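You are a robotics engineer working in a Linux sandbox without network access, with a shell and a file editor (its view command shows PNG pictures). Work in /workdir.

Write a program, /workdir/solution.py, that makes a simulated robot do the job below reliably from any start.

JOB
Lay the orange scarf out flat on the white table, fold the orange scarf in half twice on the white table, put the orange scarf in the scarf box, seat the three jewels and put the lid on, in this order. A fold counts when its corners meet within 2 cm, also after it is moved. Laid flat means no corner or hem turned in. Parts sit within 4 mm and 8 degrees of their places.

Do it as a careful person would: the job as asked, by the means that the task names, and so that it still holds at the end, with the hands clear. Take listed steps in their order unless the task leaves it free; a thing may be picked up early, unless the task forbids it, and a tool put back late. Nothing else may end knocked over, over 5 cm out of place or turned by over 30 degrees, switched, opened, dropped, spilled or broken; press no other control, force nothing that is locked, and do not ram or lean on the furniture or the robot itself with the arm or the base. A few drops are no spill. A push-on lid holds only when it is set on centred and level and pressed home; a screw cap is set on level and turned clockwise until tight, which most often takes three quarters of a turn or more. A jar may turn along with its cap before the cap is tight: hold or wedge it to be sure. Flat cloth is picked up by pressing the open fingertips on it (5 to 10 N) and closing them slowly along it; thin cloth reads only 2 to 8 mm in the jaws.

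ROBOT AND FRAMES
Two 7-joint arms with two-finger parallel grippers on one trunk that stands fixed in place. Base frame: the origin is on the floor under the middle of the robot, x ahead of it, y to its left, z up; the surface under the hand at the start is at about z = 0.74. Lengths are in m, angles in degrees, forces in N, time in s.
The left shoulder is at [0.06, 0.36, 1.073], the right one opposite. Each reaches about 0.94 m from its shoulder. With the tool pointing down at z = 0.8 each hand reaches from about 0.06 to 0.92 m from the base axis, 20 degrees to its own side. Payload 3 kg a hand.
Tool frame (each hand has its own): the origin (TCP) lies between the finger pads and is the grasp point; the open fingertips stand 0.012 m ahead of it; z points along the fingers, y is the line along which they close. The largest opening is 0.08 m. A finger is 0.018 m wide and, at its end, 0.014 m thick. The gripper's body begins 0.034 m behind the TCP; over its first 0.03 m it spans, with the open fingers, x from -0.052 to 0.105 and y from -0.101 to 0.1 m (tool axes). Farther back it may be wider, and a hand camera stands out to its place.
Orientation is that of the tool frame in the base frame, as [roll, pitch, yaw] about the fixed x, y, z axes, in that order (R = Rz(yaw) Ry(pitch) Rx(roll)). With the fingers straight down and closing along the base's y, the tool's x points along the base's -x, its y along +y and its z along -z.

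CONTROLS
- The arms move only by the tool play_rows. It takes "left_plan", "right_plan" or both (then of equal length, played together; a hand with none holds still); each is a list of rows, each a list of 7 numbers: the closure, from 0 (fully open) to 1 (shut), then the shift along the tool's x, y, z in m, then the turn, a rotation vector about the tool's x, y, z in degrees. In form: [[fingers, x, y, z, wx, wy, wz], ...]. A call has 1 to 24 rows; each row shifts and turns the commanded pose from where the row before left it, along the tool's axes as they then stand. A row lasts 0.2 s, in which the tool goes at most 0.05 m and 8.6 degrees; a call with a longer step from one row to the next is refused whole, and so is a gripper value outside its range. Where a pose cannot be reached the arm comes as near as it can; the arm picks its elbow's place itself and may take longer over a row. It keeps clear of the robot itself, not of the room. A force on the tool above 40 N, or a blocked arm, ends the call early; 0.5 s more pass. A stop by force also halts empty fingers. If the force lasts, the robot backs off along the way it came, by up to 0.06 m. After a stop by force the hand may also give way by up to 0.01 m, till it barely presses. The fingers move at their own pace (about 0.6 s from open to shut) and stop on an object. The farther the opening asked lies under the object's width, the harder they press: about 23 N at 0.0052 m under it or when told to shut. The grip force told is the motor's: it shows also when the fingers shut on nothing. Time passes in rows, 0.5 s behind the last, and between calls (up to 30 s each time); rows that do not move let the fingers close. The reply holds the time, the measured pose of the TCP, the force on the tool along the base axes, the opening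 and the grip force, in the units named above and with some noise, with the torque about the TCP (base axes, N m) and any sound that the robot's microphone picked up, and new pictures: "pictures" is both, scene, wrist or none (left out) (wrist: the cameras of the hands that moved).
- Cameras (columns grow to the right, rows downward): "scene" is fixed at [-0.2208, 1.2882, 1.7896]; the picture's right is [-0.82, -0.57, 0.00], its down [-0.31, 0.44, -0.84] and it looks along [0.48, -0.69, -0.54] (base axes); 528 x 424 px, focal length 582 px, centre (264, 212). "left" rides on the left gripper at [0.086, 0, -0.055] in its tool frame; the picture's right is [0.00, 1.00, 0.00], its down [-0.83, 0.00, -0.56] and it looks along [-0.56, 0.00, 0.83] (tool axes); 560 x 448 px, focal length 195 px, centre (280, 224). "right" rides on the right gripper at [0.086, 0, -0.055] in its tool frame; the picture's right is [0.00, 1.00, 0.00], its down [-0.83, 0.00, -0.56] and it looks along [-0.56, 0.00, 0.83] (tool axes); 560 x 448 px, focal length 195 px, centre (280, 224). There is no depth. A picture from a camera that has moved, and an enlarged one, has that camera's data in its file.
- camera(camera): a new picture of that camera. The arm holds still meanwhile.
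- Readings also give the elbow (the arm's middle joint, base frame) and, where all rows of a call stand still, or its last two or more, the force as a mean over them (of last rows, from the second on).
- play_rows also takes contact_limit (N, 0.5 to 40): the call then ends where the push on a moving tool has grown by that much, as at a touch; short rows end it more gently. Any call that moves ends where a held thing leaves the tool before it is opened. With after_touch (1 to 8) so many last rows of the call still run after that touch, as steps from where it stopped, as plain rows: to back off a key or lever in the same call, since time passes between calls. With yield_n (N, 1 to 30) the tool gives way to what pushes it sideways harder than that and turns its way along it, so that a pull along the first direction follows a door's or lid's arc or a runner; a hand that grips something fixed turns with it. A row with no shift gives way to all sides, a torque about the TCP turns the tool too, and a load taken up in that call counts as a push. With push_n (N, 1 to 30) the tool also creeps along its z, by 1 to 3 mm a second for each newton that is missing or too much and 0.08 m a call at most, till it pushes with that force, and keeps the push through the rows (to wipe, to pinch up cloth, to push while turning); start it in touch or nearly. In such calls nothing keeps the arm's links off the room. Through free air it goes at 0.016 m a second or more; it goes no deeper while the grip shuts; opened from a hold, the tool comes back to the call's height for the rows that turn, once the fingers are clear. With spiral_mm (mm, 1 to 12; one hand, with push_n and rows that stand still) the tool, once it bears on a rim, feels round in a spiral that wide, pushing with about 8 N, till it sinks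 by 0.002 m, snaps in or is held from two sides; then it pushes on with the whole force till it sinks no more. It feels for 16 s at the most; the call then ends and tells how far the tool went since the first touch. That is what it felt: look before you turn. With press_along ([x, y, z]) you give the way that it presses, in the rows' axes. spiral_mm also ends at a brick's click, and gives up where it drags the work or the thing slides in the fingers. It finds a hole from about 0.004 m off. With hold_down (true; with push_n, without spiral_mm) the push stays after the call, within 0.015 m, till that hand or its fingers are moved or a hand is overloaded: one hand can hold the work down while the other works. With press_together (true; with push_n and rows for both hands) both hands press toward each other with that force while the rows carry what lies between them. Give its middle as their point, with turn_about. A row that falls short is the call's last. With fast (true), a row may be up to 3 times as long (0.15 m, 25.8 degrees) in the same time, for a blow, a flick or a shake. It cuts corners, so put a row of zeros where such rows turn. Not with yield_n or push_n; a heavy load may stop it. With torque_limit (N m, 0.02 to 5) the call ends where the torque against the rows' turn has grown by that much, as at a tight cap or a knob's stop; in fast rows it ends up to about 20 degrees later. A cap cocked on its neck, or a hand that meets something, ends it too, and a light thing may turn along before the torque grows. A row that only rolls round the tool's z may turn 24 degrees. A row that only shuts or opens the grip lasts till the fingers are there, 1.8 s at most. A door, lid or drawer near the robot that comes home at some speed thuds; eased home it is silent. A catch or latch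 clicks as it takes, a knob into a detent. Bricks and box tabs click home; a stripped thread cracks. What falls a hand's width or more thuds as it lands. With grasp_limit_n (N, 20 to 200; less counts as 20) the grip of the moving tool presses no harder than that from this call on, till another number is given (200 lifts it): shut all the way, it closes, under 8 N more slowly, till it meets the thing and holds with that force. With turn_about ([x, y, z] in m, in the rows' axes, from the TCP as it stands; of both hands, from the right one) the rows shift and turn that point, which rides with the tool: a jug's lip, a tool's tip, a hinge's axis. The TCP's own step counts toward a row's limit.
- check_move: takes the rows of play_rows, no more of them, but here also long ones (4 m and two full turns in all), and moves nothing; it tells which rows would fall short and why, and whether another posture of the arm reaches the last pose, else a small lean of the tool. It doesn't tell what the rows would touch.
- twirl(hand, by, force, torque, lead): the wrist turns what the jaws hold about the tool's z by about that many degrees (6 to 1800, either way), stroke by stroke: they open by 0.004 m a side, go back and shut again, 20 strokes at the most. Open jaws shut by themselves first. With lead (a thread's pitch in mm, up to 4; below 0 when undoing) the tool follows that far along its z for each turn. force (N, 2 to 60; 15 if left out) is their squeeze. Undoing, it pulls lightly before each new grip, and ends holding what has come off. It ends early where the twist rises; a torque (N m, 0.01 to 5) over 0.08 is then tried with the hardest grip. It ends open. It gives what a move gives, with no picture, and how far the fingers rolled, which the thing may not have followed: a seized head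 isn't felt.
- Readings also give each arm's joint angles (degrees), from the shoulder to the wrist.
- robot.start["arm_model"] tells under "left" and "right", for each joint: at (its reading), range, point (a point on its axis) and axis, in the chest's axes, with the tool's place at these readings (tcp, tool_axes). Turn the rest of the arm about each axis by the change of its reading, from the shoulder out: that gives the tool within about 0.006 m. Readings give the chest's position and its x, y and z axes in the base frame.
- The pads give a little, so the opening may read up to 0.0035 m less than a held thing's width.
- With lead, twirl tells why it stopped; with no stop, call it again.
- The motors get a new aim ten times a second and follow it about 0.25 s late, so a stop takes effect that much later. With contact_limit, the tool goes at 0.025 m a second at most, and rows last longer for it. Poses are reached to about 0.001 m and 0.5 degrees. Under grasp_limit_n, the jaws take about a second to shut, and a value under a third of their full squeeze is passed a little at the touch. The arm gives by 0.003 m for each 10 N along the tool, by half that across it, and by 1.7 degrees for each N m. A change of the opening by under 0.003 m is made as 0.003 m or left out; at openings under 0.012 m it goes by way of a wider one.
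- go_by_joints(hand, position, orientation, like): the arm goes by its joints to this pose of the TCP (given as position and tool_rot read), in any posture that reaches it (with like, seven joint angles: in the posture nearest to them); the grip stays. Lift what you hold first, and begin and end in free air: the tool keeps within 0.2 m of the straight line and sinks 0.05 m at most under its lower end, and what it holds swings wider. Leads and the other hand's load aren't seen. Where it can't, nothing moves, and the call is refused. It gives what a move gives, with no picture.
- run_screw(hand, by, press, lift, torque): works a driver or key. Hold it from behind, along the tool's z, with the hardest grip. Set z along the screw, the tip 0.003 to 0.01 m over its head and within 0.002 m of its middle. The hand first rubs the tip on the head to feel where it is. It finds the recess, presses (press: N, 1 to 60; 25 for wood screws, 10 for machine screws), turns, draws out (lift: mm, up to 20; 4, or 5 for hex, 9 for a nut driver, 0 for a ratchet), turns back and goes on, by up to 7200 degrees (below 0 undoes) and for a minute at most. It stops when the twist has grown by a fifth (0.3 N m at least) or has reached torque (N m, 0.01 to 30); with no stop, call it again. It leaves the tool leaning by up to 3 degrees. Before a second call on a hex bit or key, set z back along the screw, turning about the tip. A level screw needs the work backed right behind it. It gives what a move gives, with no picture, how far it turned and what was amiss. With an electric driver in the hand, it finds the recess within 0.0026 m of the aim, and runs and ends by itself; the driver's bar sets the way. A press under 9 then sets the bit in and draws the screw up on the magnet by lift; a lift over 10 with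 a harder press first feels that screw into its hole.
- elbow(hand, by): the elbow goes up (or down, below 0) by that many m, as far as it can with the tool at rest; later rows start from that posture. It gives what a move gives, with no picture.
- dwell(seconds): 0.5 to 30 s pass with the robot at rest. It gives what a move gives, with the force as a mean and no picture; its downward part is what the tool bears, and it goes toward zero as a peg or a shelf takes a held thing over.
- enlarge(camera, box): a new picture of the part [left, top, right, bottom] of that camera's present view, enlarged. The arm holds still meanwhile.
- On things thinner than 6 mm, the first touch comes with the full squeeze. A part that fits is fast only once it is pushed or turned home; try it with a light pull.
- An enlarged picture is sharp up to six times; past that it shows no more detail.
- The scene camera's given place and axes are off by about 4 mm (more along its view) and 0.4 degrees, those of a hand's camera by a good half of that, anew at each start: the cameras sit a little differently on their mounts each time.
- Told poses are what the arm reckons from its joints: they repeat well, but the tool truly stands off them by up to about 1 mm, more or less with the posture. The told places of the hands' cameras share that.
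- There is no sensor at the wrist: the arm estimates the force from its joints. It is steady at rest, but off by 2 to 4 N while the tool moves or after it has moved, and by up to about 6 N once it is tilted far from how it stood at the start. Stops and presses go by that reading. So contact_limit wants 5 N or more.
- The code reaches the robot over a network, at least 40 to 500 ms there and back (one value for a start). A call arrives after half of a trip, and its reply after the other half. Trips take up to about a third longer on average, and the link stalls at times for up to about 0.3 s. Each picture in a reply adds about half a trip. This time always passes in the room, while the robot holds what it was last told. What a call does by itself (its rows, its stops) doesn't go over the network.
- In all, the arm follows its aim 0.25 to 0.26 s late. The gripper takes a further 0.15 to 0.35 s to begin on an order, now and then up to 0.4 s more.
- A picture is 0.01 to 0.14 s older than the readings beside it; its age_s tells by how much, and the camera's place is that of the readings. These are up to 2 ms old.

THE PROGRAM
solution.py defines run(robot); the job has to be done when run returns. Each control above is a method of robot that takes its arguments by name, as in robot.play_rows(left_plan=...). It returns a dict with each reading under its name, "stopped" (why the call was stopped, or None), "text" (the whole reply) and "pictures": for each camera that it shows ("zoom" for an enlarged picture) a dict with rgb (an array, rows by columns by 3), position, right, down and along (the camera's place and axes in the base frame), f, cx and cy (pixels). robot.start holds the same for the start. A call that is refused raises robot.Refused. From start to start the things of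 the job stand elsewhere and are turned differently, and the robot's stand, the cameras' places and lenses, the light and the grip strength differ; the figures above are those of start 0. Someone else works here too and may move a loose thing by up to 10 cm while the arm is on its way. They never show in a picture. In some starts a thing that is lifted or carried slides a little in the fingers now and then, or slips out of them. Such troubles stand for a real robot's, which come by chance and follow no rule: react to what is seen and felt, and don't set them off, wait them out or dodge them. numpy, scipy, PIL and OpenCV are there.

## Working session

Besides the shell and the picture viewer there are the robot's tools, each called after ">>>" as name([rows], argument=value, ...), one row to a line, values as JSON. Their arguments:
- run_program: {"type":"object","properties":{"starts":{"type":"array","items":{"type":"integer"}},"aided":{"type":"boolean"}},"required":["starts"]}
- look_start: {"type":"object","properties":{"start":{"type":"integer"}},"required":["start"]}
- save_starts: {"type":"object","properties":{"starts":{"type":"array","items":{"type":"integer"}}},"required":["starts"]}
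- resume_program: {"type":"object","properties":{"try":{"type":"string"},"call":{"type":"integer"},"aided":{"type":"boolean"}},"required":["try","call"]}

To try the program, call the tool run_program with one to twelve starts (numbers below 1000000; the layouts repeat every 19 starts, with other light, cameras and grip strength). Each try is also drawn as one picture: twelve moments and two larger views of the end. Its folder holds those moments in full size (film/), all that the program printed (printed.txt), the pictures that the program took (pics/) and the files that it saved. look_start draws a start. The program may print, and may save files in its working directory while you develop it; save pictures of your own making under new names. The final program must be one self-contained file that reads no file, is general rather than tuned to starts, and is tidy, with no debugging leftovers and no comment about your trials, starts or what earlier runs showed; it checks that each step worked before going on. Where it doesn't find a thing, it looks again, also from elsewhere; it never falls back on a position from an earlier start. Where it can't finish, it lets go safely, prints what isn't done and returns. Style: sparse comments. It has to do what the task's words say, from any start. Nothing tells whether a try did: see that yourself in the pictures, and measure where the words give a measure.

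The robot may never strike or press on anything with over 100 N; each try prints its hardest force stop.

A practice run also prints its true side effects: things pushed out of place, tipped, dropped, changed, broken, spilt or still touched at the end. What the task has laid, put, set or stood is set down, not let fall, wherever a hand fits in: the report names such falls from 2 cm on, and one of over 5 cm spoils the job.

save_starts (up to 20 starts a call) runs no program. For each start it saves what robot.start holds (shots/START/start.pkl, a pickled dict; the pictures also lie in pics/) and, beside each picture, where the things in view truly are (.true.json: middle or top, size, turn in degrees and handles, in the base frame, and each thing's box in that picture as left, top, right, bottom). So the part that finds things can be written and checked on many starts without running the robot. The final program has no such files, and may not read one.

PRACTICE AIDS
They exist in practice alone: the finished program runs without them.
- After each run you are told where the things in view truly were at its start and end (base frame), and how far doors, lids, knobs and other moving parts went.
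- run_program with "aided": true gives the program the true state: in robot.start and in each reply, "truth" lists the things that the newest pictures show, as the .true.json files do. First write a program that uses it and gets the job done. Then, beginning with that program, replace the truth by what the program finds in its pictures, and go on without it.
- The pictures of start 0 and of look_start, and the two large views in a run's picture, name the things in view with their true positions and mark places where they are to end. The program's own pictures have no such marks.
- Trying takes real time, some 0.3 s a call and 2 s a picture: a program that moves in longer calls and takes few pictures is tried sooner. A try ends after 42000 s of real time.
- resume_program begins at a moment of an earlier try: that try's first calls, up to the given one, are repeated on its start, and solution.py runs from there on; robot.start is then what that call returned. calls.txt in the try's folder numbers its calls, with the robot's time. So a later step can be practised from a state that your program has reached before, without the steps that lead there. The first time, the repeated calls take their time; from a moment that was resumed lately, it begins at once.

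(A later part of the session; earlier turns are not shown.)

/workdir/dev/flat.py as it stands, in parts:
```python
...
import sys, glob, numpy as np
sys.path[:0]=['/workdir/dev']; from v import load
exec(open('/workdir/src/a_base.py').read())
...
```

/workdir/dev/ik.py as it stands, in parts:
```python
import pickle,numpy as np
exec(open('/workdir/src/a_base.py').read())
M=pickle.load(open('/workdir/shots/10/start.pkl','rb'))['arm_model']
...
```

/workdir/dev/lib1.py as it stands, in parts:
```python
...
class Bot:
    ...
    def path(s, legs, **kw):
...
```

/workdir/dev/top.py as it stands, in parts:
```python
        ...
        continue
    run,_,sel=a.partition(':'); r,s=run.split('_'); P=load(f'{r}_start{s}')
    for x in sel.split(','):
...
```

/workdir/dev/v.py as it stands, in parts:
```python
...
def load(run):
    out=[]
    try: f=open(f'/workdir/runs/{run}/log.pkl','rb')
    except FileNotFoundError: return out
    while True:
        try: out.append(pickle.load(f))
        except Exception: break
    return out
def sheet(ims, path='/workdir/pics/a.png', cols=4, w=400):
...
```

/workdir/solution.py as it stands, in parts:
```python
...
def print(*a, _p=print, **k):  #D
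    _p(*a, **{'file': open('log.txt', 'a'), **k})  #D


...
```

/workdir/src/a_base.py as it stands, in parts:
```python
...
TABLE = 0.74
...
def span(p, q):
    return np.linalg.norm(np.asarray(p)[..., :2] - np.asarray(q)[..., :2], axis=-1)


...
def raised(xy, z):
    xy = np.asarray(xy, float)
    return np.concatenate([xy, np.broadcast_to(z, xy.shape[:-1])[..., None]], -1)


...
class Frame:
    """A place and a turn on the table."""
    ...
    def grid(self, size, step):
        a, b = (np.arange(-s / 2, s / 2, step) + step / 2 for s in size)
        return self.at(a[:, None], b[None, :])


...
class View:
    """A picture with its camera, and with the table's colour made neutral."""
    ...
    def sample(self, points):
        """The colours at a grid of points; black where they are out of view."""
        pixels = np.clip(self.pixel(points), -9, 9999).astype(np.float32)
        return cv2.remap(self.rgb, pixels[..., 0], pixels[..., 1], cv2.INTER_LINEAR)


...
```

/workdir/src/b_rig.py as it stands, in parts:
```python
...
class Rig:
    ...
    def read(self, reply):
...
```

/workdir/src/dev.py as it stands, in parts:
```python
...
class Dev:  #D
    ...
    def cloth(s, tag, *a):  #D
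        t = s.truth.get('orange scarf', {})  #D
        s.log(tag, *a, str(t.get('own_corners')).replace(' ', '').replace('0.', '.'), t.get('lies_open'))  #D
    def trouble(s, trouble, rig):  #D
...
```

```bash
cd /workdir && cat > dev/cor.py <<'E'
# cor.py run:idx,... -> rectified close views of the four true corners (dev)
import sys, numpy as np
sys.path[:0]=['/workdir/dev']; from v import load, sheet
exec(open('/workdir/src/a_base.py').read())
ims=[];kw={'cols':8,'w':230}
for a in sys.argv[1:]:
    if '=' in a: k,v=a.split('='); kw[k]=int(v); continue
    run,_,sel=a.partition(':'); r,s=run.split('_'); P=load(f'{r}_start{s}')
    for x in sel.split(','):
        p=P[int(x)]; v=View(p['pic'],p['white'],p['mount']); t=p['truth']['orange scarf']; c=np.array(t['own_corners']); m=c[:,:2].mean(0)
        for key in ((1,1),(1,-1),(-1,1),(-1,-1)):
            q=c[np.argmax((c[:,:2]-m)@key)]; g=Frame(q[:2]-0.012*np.array(key)).grid((0.08,0.1),0.0003)[::-1,::-1]
            im=v.sample(raised(g,TABLE+.002)).copy(); im*=150/np.median(im[...,0])
            ij=np.unravel_index(np.argmin(span(g,q)),g.shape[:2]); cv2.circle(im,(int(ij[1]),int(ij[0])),4,(0,0,255),2)
            ims.append((im,f"{s}:{x} {key} z{(q[2]-.74)*1000:.0f}"))
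sheet(ims,**kw)
E
python3 dev/cor.py 026_51:34,38 026_40:19,21 026_44:20,47 026_52:28,43 026_41:22,24 026_45:31,37 026_46:49,51
```

```text
(no output)
```

View /workdir/pics/a.png

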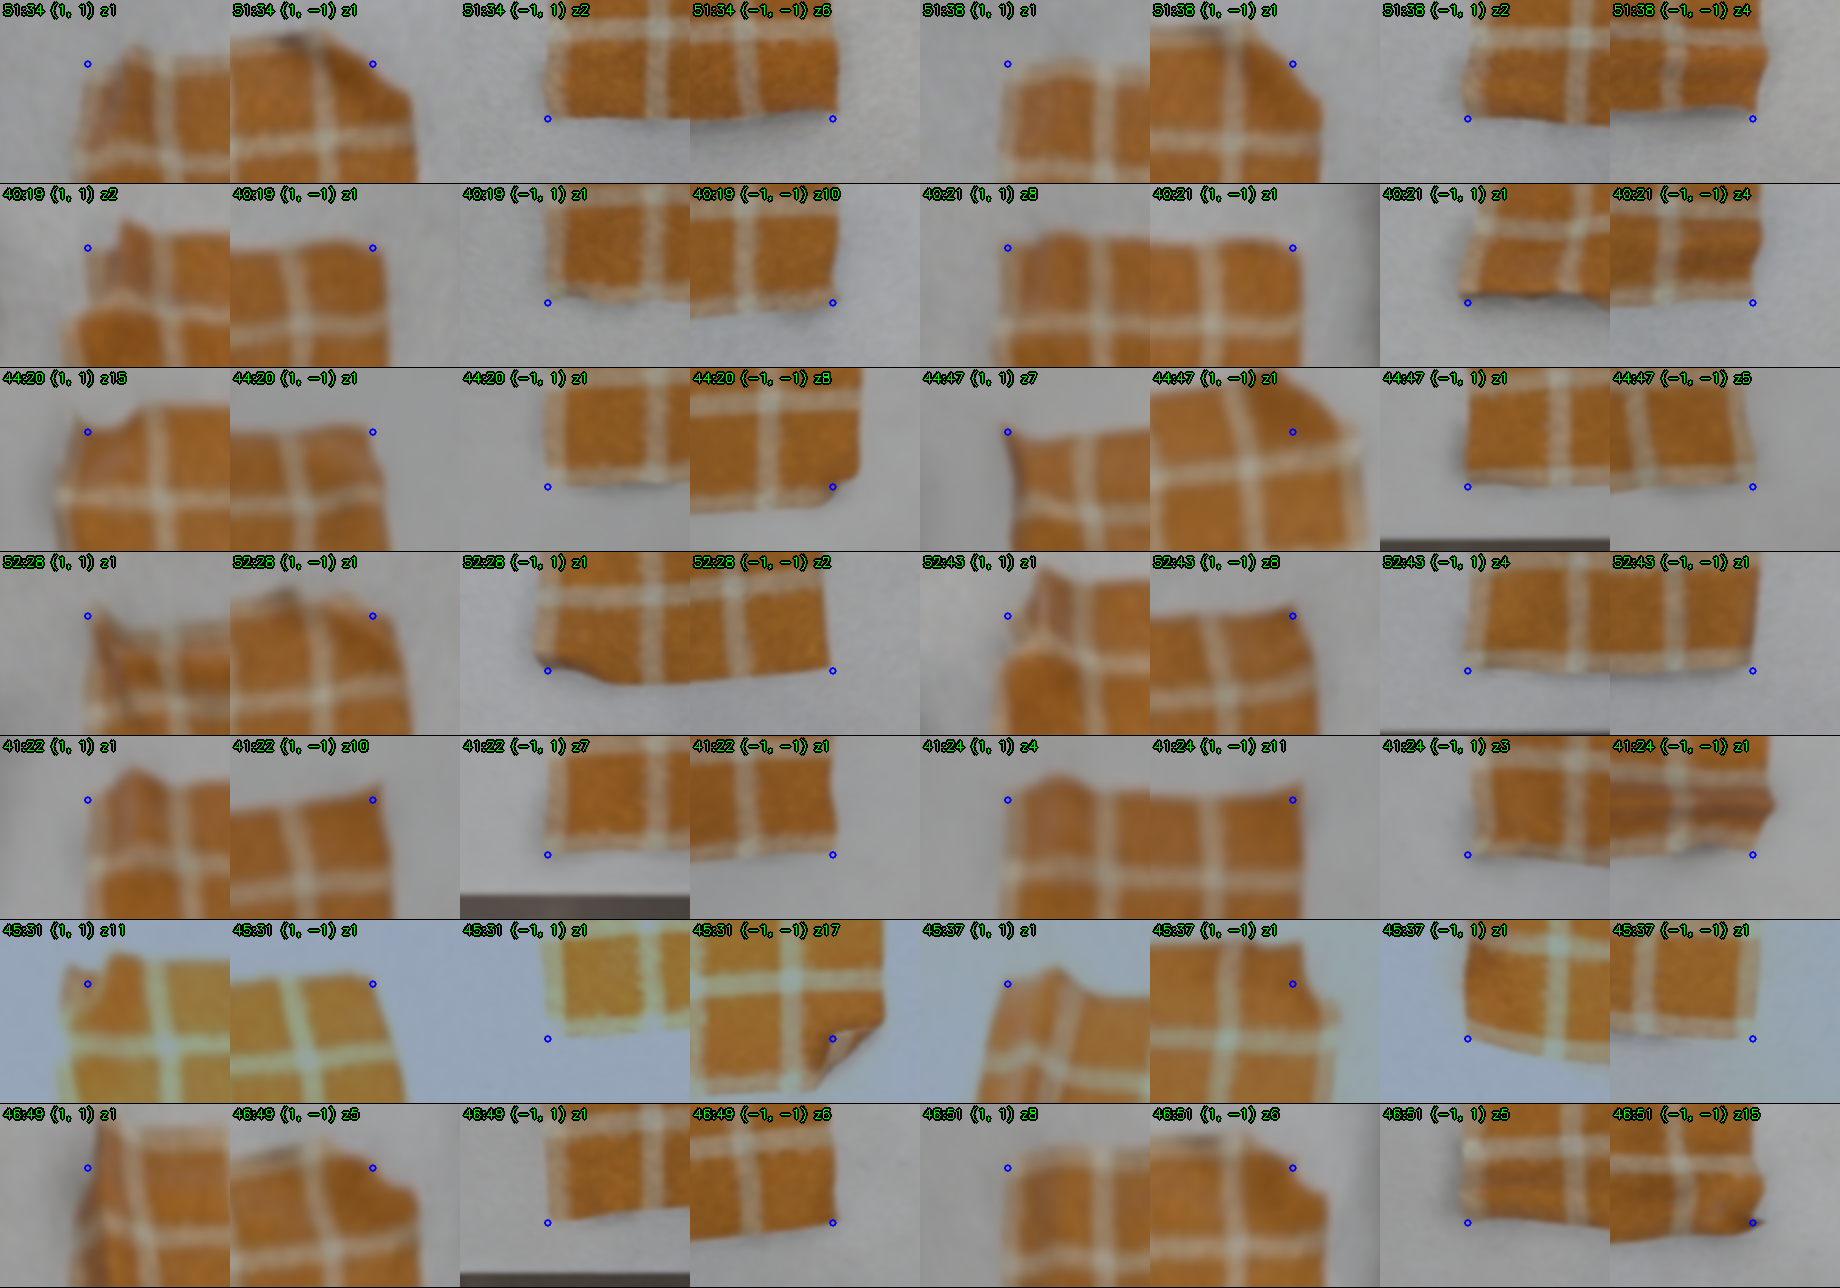

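```bash
cd /workdir && head -40 runs/009_start10/calls.txt | tr '\n' ';'; echo; head -12 runs/009_start10/printed.txt | cut -c1-220; head -8 runs/009_start10/log.txt 2>/dev/null| cut -c1-200; tail -32 runs/009_start10/solution.py | head -14; python3 -c "
import pickle; print(pickle.load(open('/workdir/exp/state10.pkl','rb')))"
```

```text
1 3.6 s play_rows;2 3.8 s enlarge;3 6.3 s play_rows;4 7.9 s play_rows;5 12.2 s play_rows;6 16.4 s play_rows;7 16.6 s enlarge;8 17.6 s play_rows;9 17.7 s enlarge;10 21.1 s play_rows;11 21.2 s enlarge;12 24.6 s play_rows;13 24.8 s enlarge;14 26.5 s dwell;15 26.7 s enlarge;16 29.0 s play_rows;17 29.2 s camera;18 31.6 s play_rows;19 36.7 s play_rows;20 36.9 s camera;21 39.7 s play_rows;22 39.9 s camera;23 45.4 s play_rows;24 46.7 s play_rows;25 46.9 s camera;26 48.6 s play_rows;27 48.8 s camera;28 53.1 s play_rows;29 53.2 s camera;30 57.7 s play_rows;31 59.2 s play_rows;32 64.3 s play_rows;33 64.4 s camera;34 66.2 s play_rows;35 67.8 s play_rows;36 68.0 s camera;37 74.3 s play_rows;38 75.3 s play_rows;39 75.5 s camera;40 75.7 s camera;
pressed 59.2 ([0.476, 0.225, 0.754], 0.0438, [-1, 0, 0]) ([0.434, -0.084, 0.754], 0.0435, [1, -1, 2]) [[0.799, 0.2, 0.741], [0.761, -0.137, 0.746], [0.415, -0.098, 0.741], [0.463, 0.243, 0.741]] 0.95
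closed 64.3 ([0.477, 0.225, 0.753], 0.0019, [0, -1, 6]) ([0.434, -0.083, 0.753], 0.0019, [0, -1, 7]) [[0.786, 0.202, 0.741], [0.744, -0.137, 0.746], [0.431, -0.099, 0.741], [0.479, 0.24, 0.741]] 0.93
pinched 64.3 ([0.477, 0.225, 0.753], 0.0019, [0, -1, 6]) ([0.434, -0.083, 0.753], 0.0019, [0, -1, 7]) [[0.786, 0.202, 0.741], [0.744, -0.137, 0.746], [0.431, -0.099, 0.741], [0.479, 0.24, 0.741]] 0.93
hang 67.8 ([0.349, 0.226, 1.099], 0.0019, [0, 0, 0]) ([0.35, -0.086, 1.1], 0.0019, [0, 0, 0]) [[0.337, 0.239, 0.767], [0.323, -0.099, 0.765], [0.349, -0.102, 1.088], [0.349, 0.242, 1.088]] 0.12
mid 75.3 ([0.6, 0.227, 0.866], 0.0019, [-1, 1, 0]) ([0.6, -0.086, 0.865], 0.0019, [2, -2, -1]) [[0.41, 0.241, 0.742], [0.408, -0.103, 0.741], [0.6, -0.102, 0.853], [0.601, 0.243, 0.854]] 0.62
mid 75.3 ([0.6, 0.227, 0.866], 0.0019, [-1, 1, 0]) ([0.6, -0.086, 0.865], 0.0019, [2, -2, -1]) [[0.41, 0.241, 0.742], [0.408, -0.103, 0.741], [0.6, -0.102, 0.853], [0.601, 0.243, 0.854]] 0.62
end 78.6 ([0.444, 0.226, 0.766], 0.0019, [0, 1, 0]) ([0.445, -0.087, 0.766], 0.0019, [1, -2, 0]) [[0.41, 0.241, 0.742], [0.408, -0.103, 0.741], [0.444, -0.103, 0.754], [0.445, 0.241, 0.754]] 0.52
open 80.8 ([0.444, 0.226, 0.766], 0.0563, [0, 1, 0]) ([0.444, -0.086, 0.766], 0.0563, [0, -2, 2]) [[0.41, 0.241, 0.742], [0.408, -0.103, 0.741], [0.428, -0.103, 0.742], [0.428, 0.244, 0.745]] 0.52
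    xb = low[:, 0].mean()
    b.path([both(xb + 0.11, 0.84, step=0.025), both(xb + 0.06, 0.80, step=0.02), both(xb + 0.035, 0.766, step=0.015)])
    snap(b, b.cam('left'), 'end')
    b.path([both(xb + 0.035, 0.766, g=0.3, n=2), both(xb + 0.035, 0.766, n=2)])
    snap(b, b.cam('left'), 'open'); snap(b, b.cam('right'), 'open')
    b.path([both(xb + 0.035, 0.85)])
    top(b, 0.55, y, tag)

def run(robot):
    b = Bot(robot)
    b.cam('left')
    FL, FR, NR, NL = b.corners()[:, :2]
    u = unit(FL + FR - NL - NR); v = np.array([-u[1], u[0]]); a = head(u)
    S = {'left': NL + u * 0.016 - v * 0.016, 'right': NR + u * 0.016 + v * 0.016}
{'mount': {'left': array([ 0.00025007,  0.00052323,  0.00022433, -0.00036767,  0.00196032,
        0.00141877]), 'right': array([ 0.00266163, -0.00018375,  0.00311653, -0.00413538, -0.00207996,
       -0.00435749])}, 'white': {'left': array([1.        , 0.91446465, 0.8082677 ], dtype=float32), 'right': array([1.       , 0.8835857, 0.7681343], dtype=float32)}, 'edge': np.float64(0.367), 'jewels': {'round brooch': array([ 0.47482317, -0.14464837]), 'ring': array([ 0.42809006, -0.22514907]), 'square brooch': array([ 0.44077187, -0.37393125])}, 'table': (array([0.631, 0.04 ]), 0.0), 'box': (array([0.72435752, 0.41542362]), 26.921184184313912), 'lid': (array([ 0.68363425, -0.3733651 ]), -30.07940209300145), 'work': (array([0.597     , 0.02423018]), 0.0)}
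```

```bash
cd /workdir && ls && wc -l src/* && cat build.sh && cat src/d_scarf.py
```

```text
__pycache__
build.sh
dev
exp
old
pics
runs
shots
solution.py
src
start0
  366 src/a_base.py
  147 src/b_rig.py
  385 src/c_table.py
  406 src/d_scarf.py
   33 src/dev.py
 1337 total
#!/bin/bash
cd /workdir
cat src/a_base.py src/dev.py src/b_rig.py src/c_table.py src/d_scarf.py $(ls src/e_*.py 2>/dev/null) > /tmp/full.py
if [ "$1" = final ]; then cat src/a_base.py src/b_rig.py src/c_table.py src/d_scarf.py $(ls src/e_*.py 2>/dev/null) | grep -v '#D$' > solution.py; else cp /tmp/full.py solution.py; fi
python3 -m py_compile solution.py && wc -l solution.py


# ---------------------------------------------------------------- the scarf

class Scarf:
    """Spreads, folds and packs the scarf."""

    INSET = 0.016
    NEAR_LEFT, NEAR_RIGHT, FAR_LEFT, FAR_RIGHT = (-1, 1), (-1, -1), (1, 1), (1, -1)
    SQUARE_ON = {'left': -90, 'right': 90}

    def __init__(self, rig, bench):
        self.rig, self.bench = rig, bench
        self.folds, self.packed, self.picks = 0, False, 0
        self.yaws, self.lane = self.SQUARE_ON, 0.0

    def holds(self, hand):
        return 0.0006 < self.rig.width[hand] < 0.02 and self.rig.gap[hand] < 0.001

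    def outline(self, hand, x, y, z):
        """The points of the table that the scarf covers, seen from above."""
        edge = self.bench.edge
        self.rig.travel(hand, (edge + x, y), z, 0)
        grid = Frame((edge + 0.253, y)).grid((0.5, 0.8), 0.001)
        points = grid[cloth_mask(self.rig.look(hand).sample(raised(grid, TABLE + 0.002)), 0.001)]
        if len(points) < 3000:
            raise Trouble('the scarf is not where it was')
        return points

    def watch(self, y=None):
        y = self.lane if y is None else y
        self.rig.park('right')
        for _ in range(2):
            points = self.outline('left', 0.12, max(y, -0.2), 1.13)
            y, before = points[:, 1].mean(), y
            if abs(y - before) < 0.1:
                break
        sheet = Sheet(points)
        D.cloth('watch', sheet.size, sheet.area, sheet.frame.yaw, np.array(list(sheet.missing.values())), [int(sheet.square_at(k)) for k in sheet.corner])  #D
        return sheet

    def pinch(self, spots, gap=0.044, force=7, shift=(0, 0)):
        """Presses open fingers on the cloth, closes them along it and lifts it a little."""
        rig = self.rig

        def height(hand, gap):
            return TABLE + TIP + 0.001 + (gap / 2 + 0.014) * abs(np.sin(np.radians(spots[hand].get('roll', 0))))

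        rig.play({hand: dict(spot, z=max(0.84, rig.pose[hand][2] - 0.2), gap=gap) for hand, spot in spots.items()},
                 {**{hand: dict(z=height(hand, gap) + 0.015) for hand in spots}, 'step': 0.035},
                 {**{hand: dict(z=height(hand, gap)) for hand in spots}, 'step': 0.006})
        rig.play({**{hand: {} for hand in spots}, 'rows': 5}, push_n=force)
        for _ in range(4):
            rig.gap.update({hand: min(rig.width[hand], gap) for hand in spots})
            left = max(rig.gap[hand] for hand in spots)
            shut = {hand: dict(gap=0, z=rig.pose[hand][2] + height(hand, 0) - height(hand, left),
                               xy=rig.pose[hand][:2] + np.asarray(shift) * left / gap) for hand in spots}
            if not rig.play({**shut, 'rows': 2 + int(left / 0.005)}, push_n=force):
                break
        rig.play({**{hand: dict(z=TABLE + TIP + 0.025) for hand in spots}, 'step': 0.012}, {'rows': 2}, grasp_limit_n=200)
        rig.look(next(iter(spots)), (140, 150, 420, 374)); D.cloth('pinched', {h: rig.width[h] for h in spots})  #D
        return all(self.holds(hand) for hand in spots)

    def seen_near(self, hand, xy, radius=0.07):
        """The points of the table round a place that the scarf covers, as one hand's camera sees them."""
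        view = self.rig.look(hand, around=raised(xy, TABLE), radius=radius)
        grid = Frame(xy).grid((2 * radius, 2 * radius), 0.001)
        return grid[cloth_mask(view.sample(raised(grid, TABLE + 0.002)), 0.001) & (grid[..., 0] > self.bench.edge + 0.003)]

    def seen_corner(self, hand, guess, direction):
        points = self.seen_near(hand, guess)
        if len(points) < 500:
            raise Trouble('a corner of the scarf was not seen')
        return points[np.argmax(points @ direction)]

    def pinch_layers(self, hand, corner, yaw, side, lean=0, inset=0.02):
        """Pinches all the layers at a corner, with the camera beyond it and the scarf to one side of the tool.

        The outer finger runs on the table and pushes the hems up, so the hand is rolled toward it.
        """
        rig = self.rig
        gap, shift = ((0.054, 0), (0.042, 0), (0.044, 0.012))[D.start % 3]
        self.loop = gap - 0.007
        for attempt in range(4):
            rig.play({hand: dict(xy=Frame(corner, yaw).at(inset, side * 0.02), z=0.86, yaw=yaw, lean=lean, roll=0, gap=gap)})
            frame = Frame(corner, yaw)
            local = frame.local(self.seen_near(hand, corner, 0.06)) * (1, side)
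            if len(local) < 500:
                raise Trouble('a corner of the scarf was not seen')
            along = local[np.abs(local[:, 1] - 0.025) < 0.01, 0].min(initial=0.02) + inset
            across = local[np.abs(local[:, 0] - along) < 0.012, 1].min(initial=0.02)
            corner, hem = frame.at(along - inset, side * across), Frame(frame.at(along, side * across), yaw)
            roll, force = ((2.5, 10), (2, 14), (3, 12), (1.5, 16))[attempt]
            D.cloth('layers', corner, roll, force)  #D
            spot = hem.at(0, side * (gap / 2 - 0.007))
            if self.pinch({hand: dict(xy=spot, roll=side * roll)}, gap, force, side * shift * hem.axes[1]):
                rig.play({hand: dict(xy=hem.at(0, side * 0.035), z=0.805, roll=0), 'step': 0.015}, {'rows': 1})
                patch = Frame(hem.at(-0.005, side * 0.006), yaw).grid((0.03, 0.03), 0.001)
                left_behind = Colours(rig.look(hand, around=raised(hem.xy, TABLE), radius=0.05).sample(raised(patch, TABLE))).orange.mean()
                D.cloth('behind', left_behind, rig.width[hand])  #D
                if left_behind < 0.05 and self.holds(hand):
                    return
            rig.play({hand: dict(xy=hem.at(0, side * 0.04), z=0.775, roll=0), 'step': 0.015})
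            self.drop(hand)
        raise Trouble('the layers of the scarf were not pinched')

    def drop(self, *hands, gap=0.056):
        self.rig.play({hand: dict(gap=gap) for hand in hands}, {'rows': 3}, grasp_limit_n=200)
        self.rig.play({hand: dict(z=max(0.86, self.rig.pose[hand][2])) for hand in hands})

    def both(self, width, x, z, step=0.045, lean=0):
        """A leg for the two hands side by side, x ahead of the table's edge."""
        return {'step': step, **{hand: within_reach(hand, (self.bench.edge + x, self.lane + SIDE[hand] * width / 2), z,
                                                    self.yaws[hand], lean) for hand in HANDS}}

    def haul(self, *legs):
        self.rig.play(*legs)
        if not all(self.holds(hand) for hand in HANDS if hand in legs[0]):
            raise Trouble('the scarf slipped from the fingers')

    def pick_up(self, sheet):
        """Lifts the scarf with the left hand by the sharpest tip of its outline."""
        tips = cv2.convexHull(sheet.points.astype(np.float32))[:, 0]
        options = []
        for tip in sorted(tips, key=lambda tip: sharpness(sheet.points, tip, 0.06)):
            along = inward(sheet.points, tip)
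            xy = tip + 0.02 * along
            yaw = nearest(heading(along), -50, 180)
            if (reaches('left', xy) and self.bench.level(xy) == TABLE and self.bench.finger_room(xy, yaw, 0.06, 'scarf') > 0.003
                    and all(span(xy, other['xy']) > 0.04 for other in options)):
                options.append(dict(xy=xy, yaw=yaw))
        if not options:
            raise Trouble('no part of the scarf can be pinched')
        spot = options[self.picks % len(options)]
        D.log('tip', spot['xy'], spot['yaw'])  #D
        if not self.pinch({'left': spot}, 0.06):
            self.picks += 1
            raise Trouble('the scarf was not pinched')
        self.haul({'left': dict(z=0.95), 'step': 0.03}, {'left': dict(xy=(0.53, np.clip(spot['xy'][1], 0, 0.3)), z=1.28)})

    def take_trailing_corner(self):
        """Draws the hanging scarf over the table's edge; the right hand takes the corner that comes last."""
        rig, edge = self.rig, self.bench.edge

        def leg(x, y, z, step, roll=0):
            pose = within_reach('left', (edge + x, self.lane + y), z, -50)
            return {'left': dict(pose, lean=pose['lean'] + roll * 0.75, roll=pose['roll'] - roll * 0.65), 'step': step}

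        def trailing():
            points = self.outline('right', 0.12, self.lane - 0.12, 1.02)
            behind = points[(points - rig.pose['left'][:2]) @ toward(50) < 0]
            if len(behind) < 500:
                raise Trouble('the trailing scarf was not seen')
            tip = behind[np.argmax(span(behind, rig.pose['left']))]
            D.cloth('trail', tip, heading(inward(points, tip)), sharpness(points, tip, 0.05))  #D
            return tip, inward(points, tip)

        self.haul(leg(-0.06, -0.05, 1.26, 0.048), leg(-0.06, -0.15, 1.02, 0.048), leg(0.33, 0.1, 0.94, 0.035),
                  leg(0.36, 0.27, 0.85, 0.035, 18))
        tip, along = trailing()
        for height in (0.95, 1.03):
            if tip[0] < edge + 0.025:
                self.haul(leg(0.4, 0.25, height, 0.035, 18), leg(0.4, 0.3, 0.85, 0.035, 18))
                tip, along = trailing()
        for inset, roll in ((0.02, 1.5), (0.03, 0), (0.016, 3)):
            if self.pinch({'right': dict(xy=tip + inset * along, yaw=max(heading(along) - 90, -75), roll=roll)}):
                return
            self.drop('right')
            tip, along = trailing()
        raise Trouble('the trailing corner was not pinched')

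    def stretch(self, least, most, z):
        """Draws the hands apart till the scarf is taut, and tells how far apart they are then."""
        self.haul(self.both(least, 0.2, z), {'rows': 2})
        self.rig.play(self.both(most, 0.2, z, 0.005), contact_limit=10)
        D.log('taut', least, span(self.rig.pose['left'], self.rig.pose['right']), dict(self.rig.width))  #D
        return span(self.rig.pose['left'], self.rig.pose['right'])

    def lay_triangle(self):
        """Lays the scarf down from its taut diagonal, so that a neighbour of the right hand's corner points outward."""
        rig = self.rig
        self.yaws = {'left': 0, 'right': 0}
        width = self.stretch(min(0.42, span(rig.pose['left'], rig.pose['right'])), 0.48, 1.1) - 0.025
        self.haul(self.both(width, 0.2, 1.1), self.both(width, 0.42, 1.07), self.both(width, 0.35, 0.99, 0.03),
                  self.both(width, 0.12, 0.81, 0.035), self.both(width, 0.035, 0.78, 0.03))
        self.drop('left', gap=0.04)

    def take_apex(self):
        """Pinches the top layer at the triangle's tip with the left hand."""
        rig = self.rig
        for lean, inset in ((12, 0.016), (8, 0.028), (15, 0.022)):
            points = self.outline('left', 0.17, self.lane + 0.1, 1.1)
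            apex = points[np.argmax(points[:, 0])]
            hem = heading(apex - rig.pose['right'][:2])
            D.cloth('apex', apex, hem, span(apex, rig.pose['right']), heading(inward(points, apex)), sharpness(points, apex, 0.05))  #D
            spot = within_reach('left', Frame(apex, hem).at(-inset, self.INSET), TABLE + TIP, hem - 90, lean)
            if self.pinch({'left': spot}) and rig.width['left'] < 0.0025:
                return
            self.drop('left')
        raise Trouble('the second corner was not pinched')

    def open_out(self, sheet):
        """Gets two neighbouring corners of the crumpled scarf into the hands, and tells how far apart they may go."""
        bench = self.bench
        self.pick_up(sheet)
        if len(bench.jewels) < len(POCKETS) or bench.in_the_way():
            self.haul({'left': dict(xy=(0.56, 0.45), z=1.36)})
            bench.clear_with_right()
        self.take_trailing_corner()
        self.lay_triangle()
        self.take_apex()
        self.yaws = {'left': 0, 'right': 45}
        return self.stretch(0.28, 0.35, 1.14) - 0.015

    def take_hem(self, left, right, side):
        """Lifts two corners; the scarf lies beyond them (side 1) or on the robot's side of them (side -1)."""
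        yaw = heading(left - right) - 90
        spots = {hand: dict(xy=Frame(corner, yaw).at(side * self.INSET, -self.INSET * SIDE[hand]),
                            yaw=yaw + self.SQUARE_ON[hand], lean=0, roll=0) for hand, corner in zip(HANDS, (left, right))}
        if not self.pinch(spots):
            self.drop(*HANDS)
            raise Trouble('a corner of the scarf was not pinched')
        self.yaws = self.SQUARE_ON
        self.haul({hand: within_reach(hand, spot['xy'], 0.95, spot['yaw']) for hand, spot in spots.items()})
        return min(span(left, right), SCARF) - 2 * self.INSET


    def spread_over_edge(self, width):
        """Lets the scarf hang before the table and draws it over the edge onto the top."""
        self.haul(self.both(width, 0.15, 1.14), self.both(width, -0.03, 1.12), self.both(width, -0.03, 0.95),
                  self.both(width, 0.17, 0.79, 0.03), self.both(width, 0.36, 0.78, 0.03))
        self.drop(*HANDS)

    def spread_from_afar(self, width):
        """Lets the scarf hang from its near hem and lays it down again toward the robot."""
        self.haul(self.both(width, 0.2, 1.14), self.both(width, 0.47, 1.11), {'rows': 3}, self.both(width, 0.38, 1.04, 0.03),
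                  self.both(width, 0.15, 0.82, 0.03), self.both(width, 0.08, 0.78, 0.025))
        self.drop(*HANDS)

    def lay_flat(self, sheet):
        """Works on the scarf till it lies flat in the work area."""
        for _ in range(6):
            far = [sheet.corner[key] for key in (self.FAR_LEFT, self.FAR_RIGHT)]
            if sheet.is_flat():
                return sheet
            if sheet.has_hem(self.NEAR_LEFT, self.NEAR_RIGHT):
                self.spread_from_afar(self.take_hem(sheet.corner[self.NEAR_LEFT], sheet.corner[self.NEAR_RIGHT], 1))
            elif sheet.has_hem(self.FAR_LEFT, self.FAR_RIGHT) and all(map(reaches, HANDS, far, (0.03, 0.03))):
                self.spread_over_edge(self.take_hem(*far, -1))
            else:
                self.spread_over_edge(self.open_out(sheet))
            sheet = self.watch()
        raise Trouble('the scarf did not come to lie flat')

    def lay_on(self, guesses, width, overhang, pose):
        """Lets the held end down on two lying corners; it comes to lie by the overhang beyond the fingers."""
        rig = self.rig
        across = unit(guesses['left'] - guesses['right'])
        ahead = np.array([-across[1], across[0]])
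        ahead *= np.sign(ahead @ (guesses['left'] - rig.pose['left'][:2]))
        ends = {hand: self.seen_corner(hand, guesses[hand], ahead + SIDE[hand] * across) for hand in HANDS}
        D.cloth('hem', ends['left'], ends['right'], dict(rig.width))  #D
        across = unit(ends['left'] - ends['right'])
        ahead = unit(ahead - across * (ahead @ across))
        spots = {hand: ends['left'] - across * (self.INSET + width * (hand == 'right')) - overhang * ahead for hand in HANDS}
        self.haul(*[{'step': step, **{hand: pose(hand, spots[hand] - short * ahead, z) for hand in HANDS}}
                    for short, z, step in ((0.045, 0.825, 0.025), (0.0, 0.78, 0.015))])
        self.drop(*HANDS)

    def first_fold(self, sheet):
        """Draws the lower half of the hanging scarf onto the table and lays the upper half back over it."""
        width = self.take_hem(sheet.corner[self.NEAR_LEFT], sheet.corner[self.NEAR_RIGHT], 1)
        self.haul(*[self.both(width, *leg) for leg in ((0.1, 1.1), (-0.03, 1.1), (-0.03, 1.0), (0.15, 0.85, 0.03),
                                                       (0.365, 0.81, 0.03), (0.325, 0.845, 0.025), (0.225, 0.865, 0.025))])
        self.lay_on({hand: np.array([self.bench.edge + 0.07, self.rig.pose[hand][1]]) for hand in HANDS}, width, 0.028,
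                    lambda hand, xy, z: within_reach(hand, xy, z, self.SQUARE_ON[hand]))
        sheet = self.watch()
        if not sheet.matches((SCARF / 2, SCARF), 0.016, 0.025):
            raise Trouble('the first fold is not true')
        return sheet

    def second_fold(self, sheet):
        """Takes the right end, both hands leaning apart, and carries it over onto the left end."""
        rig, yaw = self.rig, sheet.frame.yaw

        def apart(hand, xy, z):
            if hand == 'right':
                return within_reach(hand, xy, z, yaw + 180, 12)
            return within_reach(hand, xy, z, yaw, np.interp(xy[1], (-0.08, 0.14), (36, 20)))

        self.pinch_layers('left', sheet.corner[self.NEAR_RIGHT], yaw, 1)
        guess = sheet.corner[self.FAR_RIGHT]
        rig.play({'left': dict(z=0.788, lean=35), 'right': dict(xy=guess + (0.04, -0.03), z=0.9, yaw=180 + yaw, lean=8)})
        self.pinch_layers('right', self.seen_corner('right', guess, (1, -1)), 180 + yaw, -1, 8, 0.014)
        width = sheet.size[0] - 0.036
        for along, z in ((-0.09, 0.83), (-0.02, 0.855), (0.04, 0.855)):
            spots = {hand: sheet.frame.at(-SIDE[hand] * width / 2, along) for hand in HANDS}
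            self.haul({**{hand: apart(hand, spots[hand], z) for hand in HANDS}, 'step': 0.025})
        self.lay_on({'left': sheet.corner[self.NEAR_LEFT], 'right': sheet.corner[self.FAR_LEFT]}, width, self.loop - 0.005, apart)
        for h, k in (('left', self.NEAR_LEFT), ('right', self.FAR_LEFT)): rig.look(h, around=raised(sheet.corner[k], TABLE), radius=0.07)  #D
        D.cloth('fold2')  #D
        sheet = self.watch(sheet.frame.xy[1] + 0.08)
        if not sheet.matches(SCARF / 2, 0.025, 0.035):
            raise Trouble('the second fold is not true')
        return sheet

    def pack(self, sheet):
        rig, box = self.rig, self.bench.box
        inside = Frame(box.at(*INSIDE), box.yaw)
        key, turn, side, hang = ((self.NEAR_LEFT, -90, 1, True), (self.NEAR_LEFT, 0, -1, False),
                                 (self.FAR_RIGHT, -180, -1, True), (self.FAR_LEFT, -90, -1, False))[D.start % 4]
        yaw, out = sheet.frame.yaw + turn, sheet.frame.yaw + heading(key)
        self.pinch_layers('left', sheet.corner[key], yaw, side)
        ways = box.yaw + np.array([45, 135, 225, 315])
        wish = out if hang else (out + heading(inside.xy - sheet.frame.xy)) / 2
        way = nearest(min(ways, key=lambda a: abs(nearest(a, wish) - wish)), out)
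        yaw = np.clip(yaw + way - out, -190, 90)
        at = lambda ahead, z, step=0.02: {'left': within_reach('left', inside.xy + ahead * toward(way), z, yaw), 'step': step}
        if hang:
            self.haul({'left': dict(xy=sheet.frame.xy, z=0.95), 'step': 0.025}, {'left': dict(z=1.04), 'step': 0.025}, at(-0.115, 1.04, 0.03), {'rows': 4}, at(-0.115, 0.97))
        else:
            self.haul({'left': dict(z=0.85), 'step': 0.02}, at(-0.13, 0.86), at(-0.04, 0.84))
        rig.look('left', FULL); D.cloth('over', way, out)  #D
        self.haul(at(0.04, 0.82), at(0.085, 0.78, 0.012))
        rig.look('left', FULL); D.cloth('in')  #D
        self.drop('left', gap=0.045)
        self.bench.measure('left', box, BOX_SIZE, BOX_TOP, nearest(box.yaw, 0, 90))
        D.cloth('packed')  #D

    def fold_and_pack(self):
        bench = self.bench
        bench.clear_with_left()
        self.lane = bench.work.xy[1]
        sheet = self.watch(bench.cloth[:, 1].mean() if len(bench.cloth) else None)
        if not sheet.matches(((SCARF, SCARF), (SCARF / 2, SCARF), (SCARF / 2, SCARF / 2))[self.folds], 0.02, 0.03):
            self.folds = 0
        if self.folds == 0:
            sheet = self.first_fold(self.lay_flat(sheet))
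            self.folds = 1
        if self.folds == 1:
            sheet = self.second_fold(sheet)
            self.folds = 2
        self.pack(sheet)
        self.packed = True
        bench.cloth = bench.cloth[:0]

    def let_go(self):
        """Lowers the scarf onto the work area if a hand has it."""
        rig, bench = self.rig, self.bench
        hands = [hand for hand in HANDS if self.holds(hand) and hand not in bench.held]
        if len(hands) == 2:
            rig.play({hands.pop(): dict(gap=0.03)}, {'rows': 3}, grasp_limit_n=200)
        for hand in hands:
            bench.let_go(OTHER[hand])
            rig.park(OTHER[hand])
            if rig.pose[hand][2] > 0.79 or rig.pose[hand][0] < bench.edge + 0.03:
                x, y = bench.edge + 0.16, bench.work.xy[1]
                yaw = nearest(rig.pose[hand][3], easy_yaw(hand, (x, y)), 180)
                rig.play({hand: within_reach(hand, rig.pose[hand][:2], max(rig.pose[hand][2], 1.2), rig.pose[hand][3])},
                         {hand: within_reach(hand, (x, y - 0.08), 1.24, yaw)},
                         {hand: within_reach(hand, (x, y + 0.08), 0.785, yaw), 'step': 0.03})
            self.drop(hand, gap=0.03)


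def let_go(bench, scarf):
    """Empties both hands as gently as it can."""
    for step in (scarf.let_go, lambda: bench.let_go('left'), lambda: bench.let_go('right'), lambda: bench.rig.park(*HANDS)):
        for _ in range(3):
            try:
                step()
                break
            except Trouble as trouble:
                print(f'While letting go: {trouble}.')


def run(robot):
    rig = Rig(robot)
    bench = Bench(rig)
    scarf = Scarf(rig, bench)
    for _ in range(14):
        try:
            bench.prepare()
            if not scarf.packed:
                scarf.fold_and_pack()
            for name in POCKETS:
                if name not in bench.seated:
                    bench.seat(name)
            bench.close_box()
            break
        except SystemExit: return  #D
        except Trouble as trouble:
            print(f'Trying again: {trouble}.')
            D.trouble(trouble, rig)  #D
            let_go(bench, scarf)
    try:
        rig.park(*HANDS)
    except Trouble as trouble:
        print(f'While taking the hands away: {trouble}.')
    undone = ['folding and packing the scarf'] * (not scarf.packed)
    undone += [f'seating the {name}' for name in POCKETS if name not in bench.seated] + ['putting the lid on'] * (not bench.closed)
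    print(f'Not done: {", ".join(undone)}.' if undone else 'Done.')
_run = run  #D
def run(robot):  #D
    try: _run(robot)  #D
    except SystemExit: pass  #D
    except Exception: import traceback; D.log('CRASH', traceback.format_exc())  #D
```

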